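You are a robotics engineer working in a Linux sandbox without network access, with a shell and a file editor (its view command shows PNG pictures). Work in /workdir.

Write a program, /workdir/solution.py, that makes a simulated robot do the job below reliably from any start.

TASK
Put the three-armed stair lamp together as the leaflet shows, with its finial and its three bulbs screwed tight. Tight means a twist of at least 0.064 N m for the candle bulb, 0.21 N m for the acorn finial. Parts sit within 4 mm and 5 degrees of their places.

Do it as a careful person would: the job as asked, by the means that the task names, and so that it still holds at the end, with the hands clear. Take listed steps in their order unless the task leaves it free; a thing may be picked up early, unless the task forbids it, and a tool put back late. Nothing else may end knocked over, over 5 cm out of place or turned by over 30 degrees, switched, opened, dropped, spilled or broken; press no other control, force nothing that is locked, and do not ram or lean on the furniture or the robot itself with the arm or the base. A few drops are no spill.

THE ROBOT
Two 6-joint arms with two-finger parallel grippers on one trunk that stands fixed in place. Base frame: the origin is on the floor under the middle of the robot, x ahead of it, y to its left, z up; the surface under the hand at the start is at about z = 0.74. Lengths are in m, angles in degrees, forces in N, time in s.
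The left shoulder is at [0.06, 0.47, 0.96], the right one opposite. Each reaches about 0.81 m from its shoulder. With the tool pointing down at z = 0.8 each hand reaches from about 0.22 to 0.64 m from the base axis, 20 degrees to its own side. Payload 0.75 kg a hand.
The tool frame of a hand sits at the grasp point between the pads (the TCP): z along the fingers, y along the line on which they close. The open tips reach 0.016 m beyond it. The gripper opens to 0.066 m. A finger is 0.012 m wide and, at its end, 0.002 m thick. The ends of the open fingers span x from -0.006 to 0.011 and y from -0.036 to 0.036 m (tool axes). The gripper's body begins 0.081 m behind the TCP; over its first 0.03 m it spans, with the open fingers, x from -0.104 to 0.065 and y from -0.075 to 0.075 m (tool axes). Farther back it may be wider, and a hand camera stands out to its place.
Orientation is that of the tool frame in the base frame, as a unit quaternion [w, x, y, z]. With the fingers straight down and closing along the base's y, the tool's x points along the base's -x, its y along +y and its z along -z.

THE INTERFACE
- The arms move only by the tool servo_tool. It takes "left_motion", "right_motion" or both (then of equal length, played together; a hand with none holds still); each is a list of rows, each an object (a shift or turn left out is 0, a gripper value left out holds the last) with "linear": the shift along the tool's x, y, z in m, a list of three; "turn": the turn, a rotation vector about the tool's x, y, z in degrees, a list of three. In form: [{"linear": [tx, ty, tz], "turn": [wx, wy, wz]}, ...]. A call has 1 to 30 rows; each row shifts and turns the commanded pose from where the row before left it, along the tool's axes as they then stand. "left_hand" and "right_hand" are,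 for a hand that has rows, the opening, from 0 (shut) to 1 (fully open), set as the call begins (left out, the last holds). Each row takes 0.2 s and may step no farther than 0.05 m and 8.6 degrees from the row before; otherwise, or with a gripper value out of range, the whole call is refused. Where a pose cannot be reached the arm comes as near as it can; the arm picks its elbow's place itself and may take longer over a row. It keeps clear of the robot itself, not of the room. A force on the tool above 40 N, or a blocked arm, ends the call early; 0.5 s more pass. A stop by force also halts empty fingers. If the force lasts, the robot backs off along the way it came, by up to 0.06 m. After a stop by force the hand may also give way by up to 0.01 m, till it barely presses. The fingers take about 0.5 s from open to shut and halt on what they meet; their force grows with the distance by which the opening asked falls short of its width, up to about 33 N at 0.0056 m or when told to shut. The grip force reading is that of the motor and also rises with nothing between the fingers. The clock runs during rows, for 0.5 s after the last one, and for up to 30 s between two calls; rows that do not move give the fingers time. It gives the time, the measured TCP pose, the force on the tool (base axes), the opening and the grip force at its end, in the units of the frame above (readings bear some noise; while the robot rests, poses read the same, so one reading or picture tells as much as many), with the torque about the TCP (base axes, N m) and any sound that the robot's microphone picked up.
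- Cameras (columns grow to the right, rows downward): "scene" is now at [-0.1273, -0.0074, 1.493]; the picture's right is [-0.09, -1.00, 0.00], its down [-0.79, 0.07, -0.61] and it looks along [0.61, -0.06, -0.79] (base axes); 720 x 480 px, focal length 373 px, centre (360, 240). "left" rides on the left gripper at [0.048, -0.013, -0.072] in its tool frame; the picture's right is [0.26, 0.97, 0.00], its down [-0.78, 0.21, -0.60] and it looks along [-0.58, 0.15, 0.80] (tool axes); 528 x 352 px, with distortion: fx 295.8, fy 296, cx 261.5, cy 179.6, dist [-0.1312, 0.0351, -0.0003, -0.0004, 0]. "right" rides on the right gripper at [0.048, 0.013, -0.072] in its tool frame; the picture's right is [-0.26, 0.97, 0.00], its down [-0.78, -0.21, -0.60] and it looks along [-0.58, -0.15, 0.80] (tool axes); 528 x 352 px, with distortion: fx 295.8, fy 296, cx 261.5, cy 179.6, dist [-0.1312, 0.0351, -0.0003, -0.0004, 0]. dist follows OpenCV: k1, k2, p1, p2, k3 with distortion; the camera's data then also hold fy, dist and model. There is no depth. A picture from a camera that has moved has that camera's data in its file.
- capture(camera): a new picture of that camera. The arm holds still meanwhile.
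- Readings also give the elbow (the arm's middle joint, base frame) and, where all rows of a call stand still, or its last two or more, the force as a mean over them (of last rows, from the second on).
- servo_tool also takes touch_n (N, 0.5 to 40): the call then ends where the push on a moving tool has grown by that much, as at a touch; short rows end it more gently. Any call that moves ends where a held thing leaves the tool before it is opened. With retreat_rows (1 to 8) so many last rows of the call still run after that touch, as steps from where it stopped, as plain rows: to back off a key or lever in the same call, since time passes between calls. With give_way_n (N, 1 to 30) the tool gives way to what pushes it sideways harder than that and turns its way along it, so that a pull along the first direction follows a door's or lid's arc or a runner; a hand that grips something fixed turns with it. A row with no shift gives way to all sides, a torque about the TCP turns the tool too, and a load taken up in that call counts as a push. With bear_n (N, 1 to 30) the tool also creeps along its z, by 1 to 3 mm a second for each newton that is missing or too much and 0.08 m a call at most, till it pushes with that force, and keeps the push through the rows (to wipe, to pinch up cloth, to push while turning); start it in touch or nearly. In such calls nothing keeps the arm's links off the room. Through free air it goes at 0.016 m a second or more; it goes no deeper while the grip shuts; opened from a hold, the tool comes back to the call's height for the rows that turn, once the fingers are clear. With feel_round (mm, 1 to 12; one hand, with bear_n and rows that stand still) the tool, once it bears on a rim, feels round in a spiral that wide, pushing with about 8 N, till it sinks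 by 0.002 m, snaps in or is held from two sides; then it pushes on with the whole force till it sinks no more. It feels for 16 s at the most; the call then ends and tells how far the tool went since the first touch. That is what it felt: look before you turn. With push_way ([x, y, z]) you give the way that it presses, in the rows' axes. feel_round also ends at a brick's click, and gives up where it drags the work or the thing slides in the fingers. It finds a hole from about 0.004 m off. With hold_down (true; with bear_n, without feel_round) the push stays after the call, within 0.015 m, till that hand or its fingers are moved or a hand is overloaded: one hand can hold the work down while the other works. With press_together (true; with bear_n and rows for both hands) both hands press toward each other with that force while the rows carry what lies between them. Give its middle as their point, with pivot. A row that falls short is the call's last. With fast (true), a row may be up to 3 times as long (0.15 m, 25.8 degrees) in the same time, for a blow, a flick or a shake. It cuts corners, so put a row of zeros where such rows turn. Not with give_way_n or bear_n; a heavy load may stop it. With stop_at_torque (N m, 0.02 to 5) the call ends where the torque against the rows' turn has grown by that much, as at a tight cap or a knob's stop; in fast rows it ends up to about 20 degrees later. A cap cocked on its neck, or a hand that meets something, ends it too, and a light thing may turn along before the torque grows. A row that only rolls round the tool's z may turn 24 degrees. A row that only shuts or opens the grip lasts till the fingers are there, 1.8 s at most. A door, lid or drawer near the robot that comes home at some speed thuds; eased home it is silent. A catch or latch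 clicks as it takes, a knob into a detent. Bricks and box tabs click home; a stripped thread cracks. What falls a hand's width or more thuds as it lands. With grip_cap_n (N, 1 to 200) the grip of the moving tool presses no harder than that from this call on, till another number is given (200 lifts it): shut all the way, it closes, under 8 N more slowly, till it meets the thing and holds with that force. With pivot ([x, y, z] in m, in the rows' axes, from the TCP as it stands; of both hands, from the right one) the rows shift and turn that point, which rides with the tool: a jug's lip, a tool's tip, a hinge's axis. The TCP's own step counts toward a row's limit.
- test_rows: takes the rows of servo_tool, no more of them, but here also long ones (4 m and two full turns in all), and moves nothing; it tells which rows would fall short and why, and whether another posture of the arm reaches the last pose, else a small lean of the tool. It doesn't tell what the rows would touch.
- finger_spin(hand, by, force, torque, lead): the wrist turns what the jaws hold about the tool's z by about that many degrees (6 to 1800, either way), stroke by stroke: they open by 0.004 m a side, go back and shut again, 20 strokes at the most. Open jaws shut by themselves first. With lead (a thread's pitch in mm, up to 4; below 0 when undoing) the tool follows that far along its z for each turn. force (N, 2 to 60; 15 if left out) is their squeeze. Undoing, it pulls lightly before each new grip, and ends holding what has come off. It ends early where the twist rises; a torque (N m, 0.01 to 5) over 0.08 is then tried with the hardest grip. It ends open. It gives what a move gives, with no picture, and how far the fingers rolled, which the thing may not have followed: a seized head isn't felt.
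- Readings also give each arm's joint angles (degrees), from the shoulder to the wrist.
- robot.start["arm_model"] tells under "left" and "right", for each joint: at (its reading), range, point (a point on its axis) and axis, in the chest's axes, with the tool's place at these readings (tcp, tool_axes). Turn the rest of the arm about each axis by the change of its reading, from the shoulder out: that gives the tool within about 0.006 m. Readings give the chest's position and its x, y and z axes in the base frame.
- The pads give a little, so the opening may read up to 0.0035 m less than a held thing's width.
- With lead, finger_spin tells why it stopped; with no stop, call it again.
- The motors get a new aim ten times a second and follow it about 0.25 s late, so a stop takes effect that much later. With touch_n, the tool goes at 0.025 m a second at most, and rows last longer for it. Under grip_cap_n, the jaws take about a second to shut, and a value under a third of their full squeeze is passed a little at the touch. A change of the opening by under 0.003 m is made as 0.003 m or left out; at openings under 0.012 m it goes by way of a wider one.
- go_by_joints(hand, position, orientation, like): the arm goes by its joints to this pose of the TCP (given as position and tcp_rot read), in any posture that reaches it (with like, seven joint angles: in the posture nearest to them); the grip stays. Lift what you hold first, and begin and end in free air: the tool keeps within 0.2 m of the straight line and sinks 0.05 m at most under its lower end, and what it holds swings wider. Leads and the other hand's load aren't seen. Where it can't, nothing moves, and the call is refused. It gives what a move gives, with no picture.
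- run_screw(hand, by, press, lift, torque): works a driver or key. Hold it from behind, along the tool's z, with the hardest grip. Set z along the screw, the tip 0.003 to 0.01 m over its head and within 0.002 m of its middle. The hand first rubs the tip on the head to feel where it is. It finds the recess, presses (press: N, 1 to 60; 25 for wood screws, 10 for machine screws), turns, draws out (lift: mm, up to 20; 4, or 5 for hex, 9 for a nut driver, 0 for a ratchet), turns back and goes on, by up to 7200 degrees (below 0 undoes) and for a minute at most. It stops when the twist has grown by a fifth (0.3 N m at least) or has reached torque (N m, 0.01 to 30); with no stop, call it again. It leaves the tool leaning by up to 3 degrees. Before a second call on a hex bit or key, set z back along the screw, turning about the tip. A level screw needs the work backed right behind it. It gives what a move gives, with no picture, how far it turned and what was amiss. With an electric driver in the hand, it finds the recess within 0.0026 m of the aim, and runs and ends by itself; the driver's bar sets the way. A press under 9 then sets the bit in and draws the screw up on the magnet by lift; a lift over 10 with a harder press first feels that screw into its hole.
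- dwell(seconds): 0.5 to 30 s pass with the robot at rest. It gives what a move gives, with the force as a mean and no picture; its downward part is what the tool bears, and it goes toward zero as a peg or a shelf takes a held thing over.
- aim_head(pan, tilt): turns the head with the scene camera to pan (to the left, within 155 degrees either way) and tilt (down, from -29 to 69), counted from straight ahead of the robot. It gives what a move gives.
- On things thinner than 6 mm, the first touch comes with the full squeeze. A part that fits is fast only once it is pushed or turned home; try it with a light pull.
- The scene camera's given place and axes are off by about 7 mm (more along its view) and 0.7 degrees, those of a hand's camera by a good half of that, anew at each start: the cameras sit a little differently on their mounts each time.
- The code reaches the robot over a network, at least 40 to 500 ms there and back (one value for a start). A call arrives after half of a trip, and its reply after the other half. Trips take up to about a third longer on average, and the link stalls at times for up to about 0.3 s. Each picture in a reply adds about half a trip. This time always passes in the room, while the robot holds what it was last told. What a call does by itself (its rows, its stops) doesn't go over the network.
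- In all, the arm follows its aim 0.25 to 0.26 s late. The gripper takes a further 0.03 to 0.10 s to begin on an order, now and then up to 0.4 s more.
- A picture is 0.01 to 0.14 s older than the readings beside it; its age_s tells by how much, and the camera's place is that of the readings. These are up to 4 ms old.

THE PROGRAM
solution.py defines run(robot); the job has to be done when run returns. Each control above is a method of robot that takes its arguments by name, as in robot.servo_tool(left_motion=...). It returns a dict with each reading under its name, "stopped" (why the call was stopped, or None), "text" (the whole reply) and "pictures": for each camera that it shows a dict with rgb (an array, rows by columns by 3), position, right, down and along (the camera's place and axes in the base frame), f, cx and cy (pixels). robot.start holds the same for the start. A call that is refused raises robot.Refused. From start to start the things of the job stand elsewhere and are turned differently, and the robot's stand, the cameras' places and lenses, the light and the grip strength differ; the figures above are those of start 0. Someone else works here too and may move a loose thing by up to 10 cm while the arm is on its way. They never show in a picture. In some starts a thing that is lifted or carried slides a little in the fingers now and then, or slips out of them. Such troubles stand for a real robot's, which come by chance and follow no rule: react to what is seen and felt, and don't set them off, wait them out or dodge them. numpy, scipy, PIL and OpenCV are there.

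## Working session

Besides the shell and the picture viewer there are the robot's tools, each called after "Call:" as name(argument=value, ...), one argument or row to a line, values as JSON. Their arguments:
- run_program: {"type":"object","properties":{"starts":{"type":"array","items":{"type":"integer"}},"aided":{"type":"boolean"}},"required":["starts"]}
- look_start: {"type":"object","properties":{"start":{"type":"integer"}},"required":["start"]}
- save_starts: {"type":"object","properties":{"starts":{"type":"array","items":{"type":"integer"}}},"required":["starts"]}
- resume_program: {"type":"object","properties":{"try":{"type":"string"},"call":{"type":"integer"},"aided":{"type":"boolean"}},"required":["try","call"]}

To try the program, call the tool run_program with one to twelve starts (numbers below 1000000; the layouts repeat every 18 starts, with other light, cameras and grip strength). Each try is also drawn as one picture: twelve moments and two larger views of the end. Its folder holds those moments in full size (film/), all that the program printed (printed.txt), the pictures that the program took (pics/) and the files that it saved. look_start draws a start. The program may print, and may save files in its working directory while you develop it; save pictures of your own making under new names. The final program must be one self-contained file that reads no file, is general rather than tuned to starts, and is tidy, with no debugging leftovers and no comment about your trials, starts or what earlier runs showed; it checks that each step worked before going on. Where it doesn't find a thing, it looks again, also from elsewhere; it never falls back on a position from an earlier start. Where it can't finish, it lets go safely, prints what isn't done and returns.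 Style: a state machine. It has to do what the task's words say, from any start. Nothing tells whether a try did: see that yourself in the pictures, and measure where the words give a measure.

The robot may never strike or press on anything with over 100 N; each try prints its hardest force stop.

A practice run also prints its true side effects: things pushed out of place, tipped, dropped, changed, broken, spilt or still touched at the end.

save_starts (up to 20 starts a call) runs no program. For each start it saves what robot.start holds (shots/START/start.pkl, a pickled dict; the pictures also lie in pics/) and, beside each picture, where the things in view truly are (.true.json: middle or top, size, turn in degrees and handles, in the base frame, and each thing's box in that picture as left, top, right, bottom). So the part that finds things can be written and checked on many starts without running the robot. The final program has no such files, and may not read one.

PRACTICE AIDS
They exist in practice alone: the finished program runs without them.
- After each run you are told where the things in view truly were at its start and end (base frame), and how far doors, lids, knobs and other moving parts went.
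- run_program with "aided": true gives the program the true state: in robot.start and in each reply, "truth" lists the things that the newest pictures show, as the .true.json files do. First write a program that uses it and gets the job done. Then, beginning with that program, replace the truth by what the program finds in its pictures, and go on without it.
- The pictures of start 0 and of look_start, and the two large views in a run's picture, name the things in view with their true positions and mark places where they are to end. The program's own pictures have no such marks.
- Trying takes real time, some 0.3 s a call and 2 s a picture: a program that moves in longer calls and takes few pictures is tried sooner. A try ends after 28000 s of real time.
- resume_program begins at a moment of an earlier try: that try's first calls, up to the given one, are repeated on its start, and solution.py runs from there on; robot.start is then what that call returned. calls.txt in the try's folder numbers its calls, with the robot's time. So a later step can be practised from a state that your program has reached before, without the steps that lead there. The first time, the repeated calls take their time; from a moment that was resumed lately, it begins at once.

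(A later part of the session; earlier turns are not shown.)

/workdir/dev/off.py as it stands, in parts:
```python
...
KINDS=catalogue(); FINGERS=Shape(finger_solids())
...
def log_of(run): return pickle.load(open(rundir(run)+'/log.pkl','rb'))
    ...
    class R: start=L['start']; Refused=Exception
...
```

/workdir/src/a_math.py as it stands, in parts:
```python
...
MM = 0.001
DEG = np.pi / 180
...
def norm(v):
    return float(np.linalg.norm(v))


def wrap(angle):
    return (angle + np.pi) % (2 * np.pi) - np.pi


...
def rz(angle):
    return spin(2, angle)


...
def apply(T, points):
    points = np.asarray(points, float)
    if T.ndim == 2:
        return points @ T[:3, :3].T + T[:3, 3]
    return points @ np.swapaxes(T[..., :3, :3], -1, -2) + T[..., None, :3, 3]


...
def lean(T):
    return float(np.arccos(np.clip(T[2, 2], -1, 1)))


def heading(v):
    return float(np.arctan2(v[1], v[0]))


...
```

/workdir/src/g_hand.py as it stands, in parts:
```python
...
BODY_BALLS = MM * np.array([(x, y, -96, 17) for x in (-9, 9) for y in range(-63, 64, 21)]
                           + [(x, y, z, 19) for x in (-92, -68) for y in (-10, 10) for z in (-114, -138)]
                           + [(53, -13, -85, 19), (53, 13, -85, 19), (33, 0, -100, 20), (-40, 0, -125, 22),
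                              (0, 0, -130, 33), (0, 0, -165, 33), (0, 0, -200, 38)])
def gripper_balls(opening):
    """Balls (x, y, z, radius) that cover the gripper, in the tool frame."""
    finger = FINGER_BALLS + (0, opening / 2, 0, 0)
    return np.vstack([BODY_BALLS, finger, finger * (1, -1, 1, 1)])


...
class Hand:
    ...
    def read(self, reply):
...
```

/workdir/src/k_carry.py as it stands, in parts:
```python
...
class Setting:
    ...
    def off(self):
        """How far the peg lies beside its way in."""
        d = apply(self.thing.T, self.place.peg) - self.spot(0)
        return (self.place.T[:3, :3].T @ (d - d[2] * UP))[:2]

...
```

```bash
cd /workdir && python3 dev/lg.py 022_start60 336 343 -c | cut -c1-170; python3 dev/lg.py 022_start60 509 514 -c | cut -c1-170; cat > tmp/g1.py <<'E'
exec(open('/workdir/dev/off.py').read())
k=KINDS['arm']
for ri in (1,2):
  T=k.rests[ri]
  for row in range(len(k.grasps)-8,len(k.grasps)):
    b=gripper_balls(k.opening[row]); c=apply(T@k.grasps[row],b[:,:3]); h=(c[:,2]-b[:,3]-np.where(b[:,3]>.016,.004,0))/MM
    nb=len(BODY_BALLS)
    print(ri,round(k.pitch[row]/DEG),'body',h[:nb].min().round(1),(b[np.argmin(h[:nb])]/MM).round(),'finger',h[nb:].min().round(1),(b[nb+np.argmin(h[nb:])]/MM).round())
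E
python3 tmp/g1.py | head -8
```

```text
336 > go_by_joints left rows0 {} t482 p[548.1  43.7 793.6] F[-3.5  1.9  1.8] M[0.05 0.   0.05] w25.2 g0 
337 > capture left
338 > servo_tool left rows3 {} t483 p[551.3  20.8 783.5] F[-2.4  0.7  1.2] M[0.01 0.01 0.02] w25.2 g0 
339 > capture left
340 > servo_tool left rows6 {} t485 p[555.    3.5 771. ] F[-3.8  3.9  5.1] M[ 0.28  0.13 -0.03] w25.2 g0 
341 > servo_tool left rows4 {} t487 p[555.8   2.4 772.1] F[-0.3  2.4  7.2] M[ 0.7   0.36 -0.09] w25.2 g0 
341 TROUBLE the left hand has run into something
341 STATE recover
342 > dwell right rows0 {'seconds': 0.5} t488 p[ 316.4 -447.8 1063. ] F[-0.6 -0.5 -0.2] M[ 0.   -0.01 -0.03] w29.9 g0 
343 > servo_tool left rows3 {'left_hand': 0.3878787878787878, 'grip_cap_n': 200} t489 p[555.8   2.4 772.1] F[1.  1.5 6.7] M[ 0.67  0.29 -0.15] w25.2 g0 
509 > go_by_joints left rows0 {} t723 p[308.1 337.  817.5] F[ 1.7 -1.2 -1.3] M[ 0.01  0.01 -0.04] w51.7 g0 
510 > capture left
511 > servo_tool left rows6 {} t725 p[305.6 345.8 787.9] F[0.1 0.1 1.2] M[-0.02  0.03  0.01] w51.7 g0 
512 > capture left
513 > servo_tool left rows6 {} t727 p[309.5 339.3 770.6] F[-6.6 13.1 29.6] M[ 0.6   0.77 -0.24] w52.0 g0 
513 TROUBLE the left hand has run into something
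513 STATE recover
514 > dwell right rows0 {'seconds': 0.5} t728 p[ 316.4 -447.8 1063. ] F[-0.2  0.1  0.3] M[0.01 0.01 0.01] w29.9 g0 
1 5 body 6.1 [  9.  63. -96.  17.] finger 3.2 [ 8. 14. 15.  1.]
1 10 body 5.5 [  9.  63. -96.  17.] finger 3.0 [ 8. 14. 15.  1.]
1 15 body 4.4 [  9.  63. -96.  17.] finger 2.8 [ 8. 14. 15.  1.]
1 20 body 2.9 [  9.  63. -96.  17.] finger 2.6 [ 8. 14. 15.  1.]
1 25 body 0.8 [  9.  63. -96.  17.] finger 2.4 [ 8. 14. 15.  1.]
1 -25 body -0.5 [ -9. -63. -96.  17.] finger 2.4 [ -1. -14.  15.   1.]
1 -30 body -3.2 [ -9. -63. -96.  17.] finger 2.2 [ -1. -14.  15.   1.]
1 -35 body -6.4 [ -9. -63. -96.  17.] finger 2.1 [ -1. -14.  15.   1.]
```

```bash
cd /workdir && python3 dev/brief.py 022_start65 022_start68 022_start69 | cut -c1-330 | grep -v "^[0-9]* site"
```

```text
== 022_start65 165
52 column 14 r p15 y60 c0.08 ->None(540,-110) c0.07 relT  lean 0/0
80 cover 10 l p0 y330 c0.0 ->None(330,415) c0.0 relT  lean 0/0
109 bulb 11 r p-105 y180 c1.56 ->None(341,-264) c0.85 relT  lean 87/86
== 022_start68 834
53 bulb 12 l p82 y0 c0.61 ->None(274,366) c0.42 relT  lean 86/86
80 foot 3 r p30 y45 c0.3 relT  lean 0/0
105 arm 8 l p20 y180 c0.18 ->foot(280,149) c2.39 !!176 the arm does not find its way in ->foot(279,148) c3.33 !!239 the arm does not find its way in ->None(490,425) c0.32 relF  lean 0/41
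263 arm 7 l p25 y180 c1.05 ->foot(258,-40) c1.55 relT [-0.94 -0.78 10.97] lean 1/2
299 arm 7 r p10 y180 c0.35 push [1.5 2.98 1.61]
321 arm 8 l p25 y180 c5.55 ->foot(279,147) c4.89 relT [-1.66 2.67 10.52] lean 0/2
370 arm 8 l p15 y180 c1.22 push [3.25 -3.21 1.37]
386 arm 9 l p-52 y75 c0.24 ->None(462,22) c0.14 relT  lean 56/57
415 arm 9 l p20 y180 c5.36 !!426 the left hand has run into something
429 arm 9 l p20 y180 c5.81 ->foot(432,36) c4.55 relT [-3.55 -0.55 9.19] lean 3/2
463 arm 9 l p20 y180 c0.98 !!468 the arm is not where it was
474 arm 9 l p15 y180 c0.95 push [0.36 0.54 1.29]
489 cover 10 l p0 y330 c0.0 ->foot(324,48) c0.55 relT [0.8 0.55 1.01] lean 1/0
530 column 14 l p0 y0 c0.0 ->foot(324,48) c0.0 relT [-0.47 0.38 1.91] lean 1/0
569 finial 15 r p-98 y180 c0.76 ->None(422,-67) c0.51 relT  lean 89/90
605 finial 15 r p75 y0 c0.27 !!617 the right hand was stopped: stopped in row 6 (right hand): the
623 finial 15 r p90 y0 c0.59 ->None(435,-61) c0.72 relT  lean 92/93
650 finial 15 r p-68 y180 c1.2 ->foot(325,48) c2.52 !!721 the finial does not find its way in ->foot(327,55) c2.01 !!781 the finial does not find its way in ->None(434,-62) c2.56 relT  lean 93/93
800 finial 15 r p75 y0 c1.31 ->foot(326,51) c3.2 relT [-6.93 -0.97 14.07] lean 3/? !!831 the finial does not sit in its place
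== 022_start69 517
55 shade 5 r p0 y60 c0.0 ->None(480,-140) c0.0 relT  lean 0/0
83 cover 10 l p-15 y315 c0.07 ->None(285,370) c0.08 relT  lean 0/0
116 finial 15 r p-90 y180 c1.13 ->None(313,-187) c0.41 relT  lean 90/90
144 arm 8 l p-75 y315 c8.19 ->None(587,434) c0.82 relT  lean 56/57
178 foot 3 r p30 y90 c0.59 relT  lean 0/0
204 arm 7 l p-35 y0 c0.41 ->foot(216,46) c1.69 relT [0.16 0.16 -0.48] lean 2/2
241 arm 7 l p10 y180 c0.44 push [1.6 -0.23 1.86]
258 arm 9 l p-35 y0 c0.96 ->foot(326,199) c2.17 relT [2.18 -0.59 5.97] lean 3/3
290 arm 9 l p10 y180 c0.38 push [1.11 -2.39 1.5 ]
310 arm 8 l p-52 y285 c0.06 ->None(358,546) c0.2 relT  lean 56/57
336 arm 8 l p5 y180 c4.22 ->arm holder(483,263) c2.35 relF [-0.77 -0.47 3.54] lean 1/47
395 arm 8 l p-25 y0 c1.44 !!407 the left hand was stopped: stopped in row 6 (left hand): the h
414 arm 8 l p-30 y0 c4.22 !!418 the arm is not where it was
422 arm 8 l p-30 y0 c5.16 ->foot(404,27) c7.56 !!488 the arm does not find its way in !!493 the left arm cannot follow that path !!494 the left arm cannot follow that path !!495 the left arm cannot follow that path !!496 the left arm cannot follow that path !!497 the left arm cannot follow that path relF [1.9 0.47 25.83] lean 2/
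```

```bash
cd /workdir && python3 dev/lg.py 022_start68 105 176 | grep -v STATE | cut -c1-170 | sed 's/  */ /g' | head -34; cat tmp/e2.py | head -20
```

```text
105 released True None 0.03 [([0.322, 0.054, 0.834], 144.0, 0, [0.74, 0.928])]
105 site [322.67 48.66] cost 9.27 True []
105 take arm 8 left pitch 20.0 yaw 180.0 cost 0.18 [ 5.15 34.96 97.23 6.65 26.59 -15.36]
118 settled [ 0.17 -0.03 -0.91 0.91 -0.65 1.54]
119 grip 15.2 15.6
121 in hand [-0. -0.03 -0. 0.15 -0.04 2.8 ] sag [ 0.06 1.68 0.69 -0.09 0.24 -0.04]
121 put arm on foot [279.5 148.51 857.3 ] cost 2.39 [ 55.11 20.58 107.13 8.17 31.95 -18.16]
125 seen [-0.27 -2.25 49.19] virtual [-0.44 -1.86 49.96] tilt [-0.1 0.35 0.18] F [-0.1 -0.8 0.1] e 0.2
127 seen [ 4.92 -2.32 31.81] virtual [ 4.84 -2.26 32.03] tilt [-8.77 -9.02 -0.4 ] F [-2.1 3.1 -1. ] e 0.7
130 hover [ 3.07 -3.09 23.48] virtual [ 3.07 -3.09 23.48] tilt [-8.77 -8.59 -0.26] F [-0.7 -1.2 0. ] e 0.5
131 pressed [ 2.11 -2.75 20.23] virtual [ 3. -2.97 16.8 ] tilt [-8.92 -8.19 -0.33] F [-0.8 1.3 4.2] e 1.1
132 pressed [ 0.34 -1.87 19.67] virtual [-2.38 2.4 15.8 ] tilt [-8.87 -8.8 0.46] F [-4. 10.2 7.2] e 1.7
133 straightened [-1.06 -1.46 22.1 ] virtual [ 0.17 0.06 10.72] tilt [-0.35 0.63 0.13] F [-3.2 6.6 12.4] e 2.8
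136 seen [ 2.78 -0.61 31.76] virtual [ 2.61 -0.71 31.88] tilt [-0.59 -0.49 -0.09] F [-0.2 0.2 -3.5] e 0.9
138 seen [ 2.33 -2.79 36.82] virtual [ 1.9 -2.82 37.17] tilt [-7.19 -6.66 0.02] F [-1.4 3.3 -1.4] e 0.8
143 hover [ 3.11 -3.24 24.41] virtual [ 3.11 -3.25 24.41] tilt [-7.27 -5.98 0.01] F [ 0.6 -0.3 0.4] e 0.2
144 pressed [ 1.53 -2.37 20.2 ] virtual [ 3.01 -3. 16.8 ] tilt [-7.34 -5.51 -0.08] F [-1.5 1.8 7.1] e 1.8
145 pressed [-0.05 -1.42 19.76] virtual [-2.38 2.4 15.8 ] tilt [-7.56 -6.31 0.08] F [-3.9 9.2 8.6] e 1.8
146 straightened [-1.29 -1.62 21.93] virtual [ 0.13 0.03 10.77] tilt [-0.41 0.89 -0.24] F [-3.4 7.6 14.5] e 3.3
149 seen [ 3.11 -0.53 30.74] virtual [ 2.94 -0.31 30.65] tilt [-0.51 0.05 -0.59] F [ 1. -0.1 -3.7] e 0.9
151 seen [ 1.88 -3.1 37.39] virtual [ 1.71 -3. 37.42] tilt [-8.87 -8.37 0.15] F [-1.7 2.3 -1. ] e 0.6
157 hover [ 3.79 -2.82 24.14] virtual [ 3.77 -2.83 24.14] tilt [-8.96 -7.68 0.14] F [ 0.8 -0.3 0.1] e 0.2
158 pressed [ 2.05 -2.64 19.72] virtual [ 3. -3. 16.8] tilt [-8.9 -7.47 0.1 ] F [-2.2 1.4 5.7] e 1.4
159 pressed [ 0.14 -1.54 19.13] virtual [-2.39 2.39 15.81] tilt [-9.14 -8.07 0.38] F [-4.7 9. 9.2] e 2.1
160 straightened [-1.67 -1.57 21.68] virtual [ 0.14 0.03 10.79] tilt [-0.14 0.67 -0.28] F [-2.5 6.3 13.4] e 3.2
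163 seen [ 1.81 -0.63 30.02] virtual [ 1.32 -0.52 29.97] tilt [ 0.15 -0.48 -0.66] F [ 0. 0. -3.8] e 1.0
165 seen [ 1.15 -3.13 38.19] virtual [ 1.42 -3.1 38.28] tilt [-7.14 -6.41 0.33] F [-1.9 1.5 0.2] e 0.4
170 hover [ 3.33 -3.56 23.22] virtual [ 3.31 -3.57 23.22] tilt [-7.29 -7.01 -0.4 ] F [ 0.1 0. -0.8] e 0.2
171 pressed [ 2.41 -3.19 20.07] virtual [ 2.99 -3. 16.8 ] tilt [-7.35 -6.69 -0.39] F [-1.1 2.1 6.8] e 1.7
172 pressed [-0.1 -1.61 19.6 ] virtual [-2.41 2.4 15.8 ] tilt [-7.59 -7.29 -0.23] F [-2.3 7. 6.4] e 1.3
173 straightened [-1.39 -1.55 22.01] virtual [ 0.05 0.03 10.78] tilt [-0.21 1.07 -0.21] F [-3. 6.3 11.7] e 2.7
176 seen [ 3.45 -1.32 31.97] virtual [ 3.15 -1.13 32.08] tilt [-0.5 0.42 -0.35] F [-0.2 0.2 -3.9] e 1.0
176 TROUBLE the arm does not find its way in
# believed vs true centre of the held arm, relative to the foot, at each look
exec(open('/workdir/dev/off.py').read())
run,a,b=sys.argv[1],int(sys.argv[2]),int(sys.argv[3])
L=log_of(run)
sh=KINDS['arm'].shape
lo,hi=sh.point.min(0),sh.point.max(0); c=(lo+hi)/2
for n in L['notes']:
    if a<=n[1]<=b and n[0]=='look' and n[2]!='scene':
        tr=L['calls'][n[1]-1][2].get('truth',[])
        hT=n[5][n[2]=='right'][0]
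        i,name,T,o=min((x for x in n[4] if x[1]=='arm'),key=lambda x:norm(apply(x[2],(-.088,0,-.035))-hT[:3,3]))
        t=[x for x in tr if x['name']=='lamp arm' and norm(x['centre']-apply(T,c))<.04]
        f=[x for x in n[4] if x[1]=='foot'][0]; tf=[x for x in tr if x['name']=='lamp foot']
        fit=[x for x in L['notes'] if x[0]=='fit' and x[1]==n[1] and x[2]==i]
        rel=untwist(inv(hT)@T@shift(-.088,0,-.035)@inv(ry(np.pi)))/([DEG]*3+[MM]*3)
        print(n[1],o,'err',(apply(T,c)-t[0]['centre'])/MM if t else '', 'tilt',round(lean(T)/DEG,1),t[0]['tilt'] if t else '','foot err',(f[2][:2,3]-tf[0]['centre'][:2])/MM if tf else '', 'local',rel,[(round(x[4],2),x[5]) for x in fit])
```

```bash
cd /workdir && cat > dev/e3.py <<'E'
# e3.py RUN a b: believed vs true pose of the held arm relative to the foot, at each hand look
exec(open('/workdir/dev/off.py').read())
run,a,b=sys.argv[1],int(sys.argv[2]),int(sys.argv[3])
L=log_of(run); sh=KINDS['arm'].shape; c=(sh.point.min(0)+sh.point.max(0))/2
for n in L['notes']:
    if a<=n[1]<=b and n[0]=='look' and n[2]!='scene':
        tr=L['calls'][n[1]-1][2].get('truth',[]); hT=n[5][n[2]=='right'][0]
        i,name,T,o=min((x for x in n[4] if x[1]=='arm'),key=lambda x:norm(apply(x[2],(-.088,0,-.035))-hT[:3,3]))
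        t=[x for x in tr if x['name']=='lamp arm' and norm(x['centre']-apply(T,c))<.04]
        F=[x for x in n[4] if x[1]=='foot'][0][2]; tf=[x for x in tr if x['name']=='lamp foot']
        if not (t and tf): continue
        t,tf=t[0],tf[0]; R=rz(heading(T[:3,0]))[:3,:3]
        e=R.T@((apply(T,c)-apply(F,(0,0,.094)))-(np.array(t['centre'])-tf['centre']))/MM
        print(n[1],'rel err',e.round(1),'arm yaw err %.1f'%(wrap(heading(T[:3,0])-t['yaw']*DEG)/DEG),'foot yaw err %.1f'%((heading(F[:3,0])/DEG-tf['yaw']-30)%120-60),'tilt %.1f/%d'%(lean(T)/DEG,t['tilt']),'foot lean %.1f'%(lean(F)/DEG),[(x[3],round(x[4],2),x[5]) for x in L['notes'] if x[0]=='fit' and x[1]==n[1] and (x[2]==i or x[3]=='foot')])
E
python3 dev/e3.py 022_start68 110 165; echo; python3 dev/e3.py 022_start68 270 290; echo;  python3 dev/e3.py 022_start68 330 366;  python3 dev/lg.py 022_start68 335 366 | grep -E "pressed|straight|in hand" | cut -c1-170 | sed 's/  */ /g' 
```

```text
112 rel err [-0.8 -0.  -1.3] arm yaw err -0.3 foot yaw err -0.6 tilt 0.7/0 foot lean 0.0 [('arm', 0.89, 85)]
114 rel err [-0.7  0.1 -1.1] arm yaw err -0.2 foot yaw err -0.6 tilt 0.7/0 foot lean 0.0 [('arm', 0.81, 113)]
121 rel err [-0.8  0.6 -0.5] arm yaw err 0.0 foot yaw err -0.6 tilt 0.4/1 foot lean 0.0 [('arm', 0.78, 115)]
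125 rel err [1.  0.3 0.1] arm yaw err -0.3 foot yaw err -0.5 tilt 0.3/0 foot lean 0.0 [('arm', 0.67, 113), ('foot', 0.92, 379)]
127 rel err [1.  0.6 0.4] arm yaw err -0.1 foot yaw err -0.4 tilt 12.6/13 foot lean 0.0 [('arm', 0.8, 111), ('foot', 0.91, 364)]
136 rel err [ 0.7  0.1 -0.4] arm yaw err -0.5 foot yaw err -0.4 tilt 0.8/1 foot lean 0.0 [('arm', 0.65, 111), ('foot', 0.9, 366)]
138 rel err [ 0.9  0.4 -0.1] arm yaw err -0.9 foot yaw err -0.3 tilt 9.8/11 foot lean 0.0 [('arm', 0.71, 111), ('foot', 0.88, 378)]
149 rel err [ 1.1 -0.4 -1. ] arm yaw err -0.9 foot yaw err -0.3 tilt 0.5/1 foot lean 0.0 [('arm', 0.72, 112), ('foot', 0.89, 375)]
151 rel err [ 0.2 -0.3 -0.7] arm yaw err -0.5 foot yaw err -0.3 tilt 12.2/13 foot lean 0.1 [('arm', 0.74, 110), ('foot', 0.92, 378)]
163 rel err [ 1.  -0.2 -0.3] arm yaw err 0.0 foot yaw err -0.3 tilt 0.4/1 foot lean 0.1 [('arm', 0.71, 110), ('foot', 0.9, 373)]
165 rel err [ 0.8 -0.  -0.1] arm yaw err -0.6 foot yaw err -0.3 tilt 9.6/11 foot lean 0.1 [('arm', 0.73, 111), ('foot', 0.88, 384)]

274 rel err [ 2.9 -2.2  0.8] arm yaw err -0.4 foot yaw err -0.3 tilt 3.8/4 foot lean 0.1 [('foot', 0.62, 238), ('arm', 0.8, 114)]
281 rel err [ 1.5 -0.9  3.5] arm yaw err -1.2 foot yaw err -0.2 tilt 0.6/4 foot lean 0.1 [('arm', 0.69, 115), ('foot', 0.92, 384)]
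283 rel err [0.3 0.6 8.2] arm yaw err 0.3 foot yaw err -0.2 tilt 12.0/9 foot lean 0.1 [('arm', 0.64, 111), ('foot', 0.89, 382)]

334 rel err [-3.5 -3.3 -1.5] arm yaw err -1.0 foot yaw err -0.2 tilt 40.5/41 foot lean 0.1 [('arm', 0.82, 112)]
338 rel err [ 0.6 -0.8 -0.3] arm yaw err -0.5 foot yaw err -0.2 tilt 1.2/1 foot lean 0.1 [('arm', 0.77, 114), ('foot', 0.87, 346)]
340 rel err [ 1.3 -1.  -0.5] arm yaw err -0.8 foot yaw err -0.2 tilt 12.4/14 foot lean 0.1 [('arm', 0.76, 114), ('foot', 0.93, 368)]
352 rel err [ 1.  -0.6 -1. ] arm yaw err -1.1 foot yaw err -0.2 tilt 0.7/1 foot lean 0.1 [('arm', 0.74, 117), ('foot', 0.88, 375)]
354 rel err [ 1.  -1.3 -1.3] arm yaw err -0.7 foot yaw err -0.1 tilt 9.7/11 foot lean 0.1 [('arm', 0.77, 116), ('foot', 0.88, 386)]
365 rel err [ 1.2 -0.2  0. ] arm yaw err -0.9 foot yaw err -0.2 tilt 0.7/1 foot lean 0.1 [('arm', 0.64, 100), ('foot', 0.88, 402)]
347 pressed [-0.3 -2.7 19.71] virtual [ 3. -3.06 16.79] tilt [-8.57 -8.22 -0.35] F [-1.3 0.8 4.1] e 1.0
348 pressed [-0.49 -2.63 19.42] virtual [-2.39 2.32 15.8 ] tilt [-8.95 -9.21 -0.04] F [-4.6 10.3 7.5] e 1.4
349 straightened [-3.13 -2.83 21.96] virtual [ 0.18 -0.54 10.8 ] tilt [-0.2 1.15 0.16] F [-5.1 9.3 13.9] e 3.2
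360 pressed [ 1.64 -2.88 20.39] virtual [ 2.97 -3.05 16.8 ] tilt [-6.78 -5.93 -0.06] F [-2.2 1.3 5.5] e 1.4
361 pressed [-0.15 -0.5 15.47] virtual [-2.44 2.3 15.79] tilt [-6.93 -6.91 0.09] F [-1.1 2.6 0.9] e 0.3
362 straightened [-0.81 -0.82 11.3 ] virtual [-0.14 -0.55 10.75] tilt [-0.22 0.2 -0.21] F [ 1.3 -2. -0.5] e 0.4
363 pressed [-1.41 -1.03 11.41] virtual [-0.06 -0.01 9.06] tilt [-0.34 0.96 0.08] F [ 1.5 -0.2 3.2] e 0.9
```

```bash
cd /workdir && wc -l src/*.py && ls runs 2>/dev/null | tail -8; ls
```

```text
   163 src/a_math.py
    63 src/b_arm.py
   237 src/c_solid.py
   172 src/d_parts.py
   305 src/e_view.py
   161 src/f_belief.py
   246 src/g_hand.py
   334 src/h_world.py
   104 src/i_find.py
   321 src/j_plan.py
   468 src/k_carry.py
   293 src/l_job.py
  2867 total
021_start45
021_start47
022_start59
022_start60
022_start62
022_start65
022_start68
022_start69
build.sh
dev
exp
pics
runs
shots
solution.py
src
start0
tmp
```

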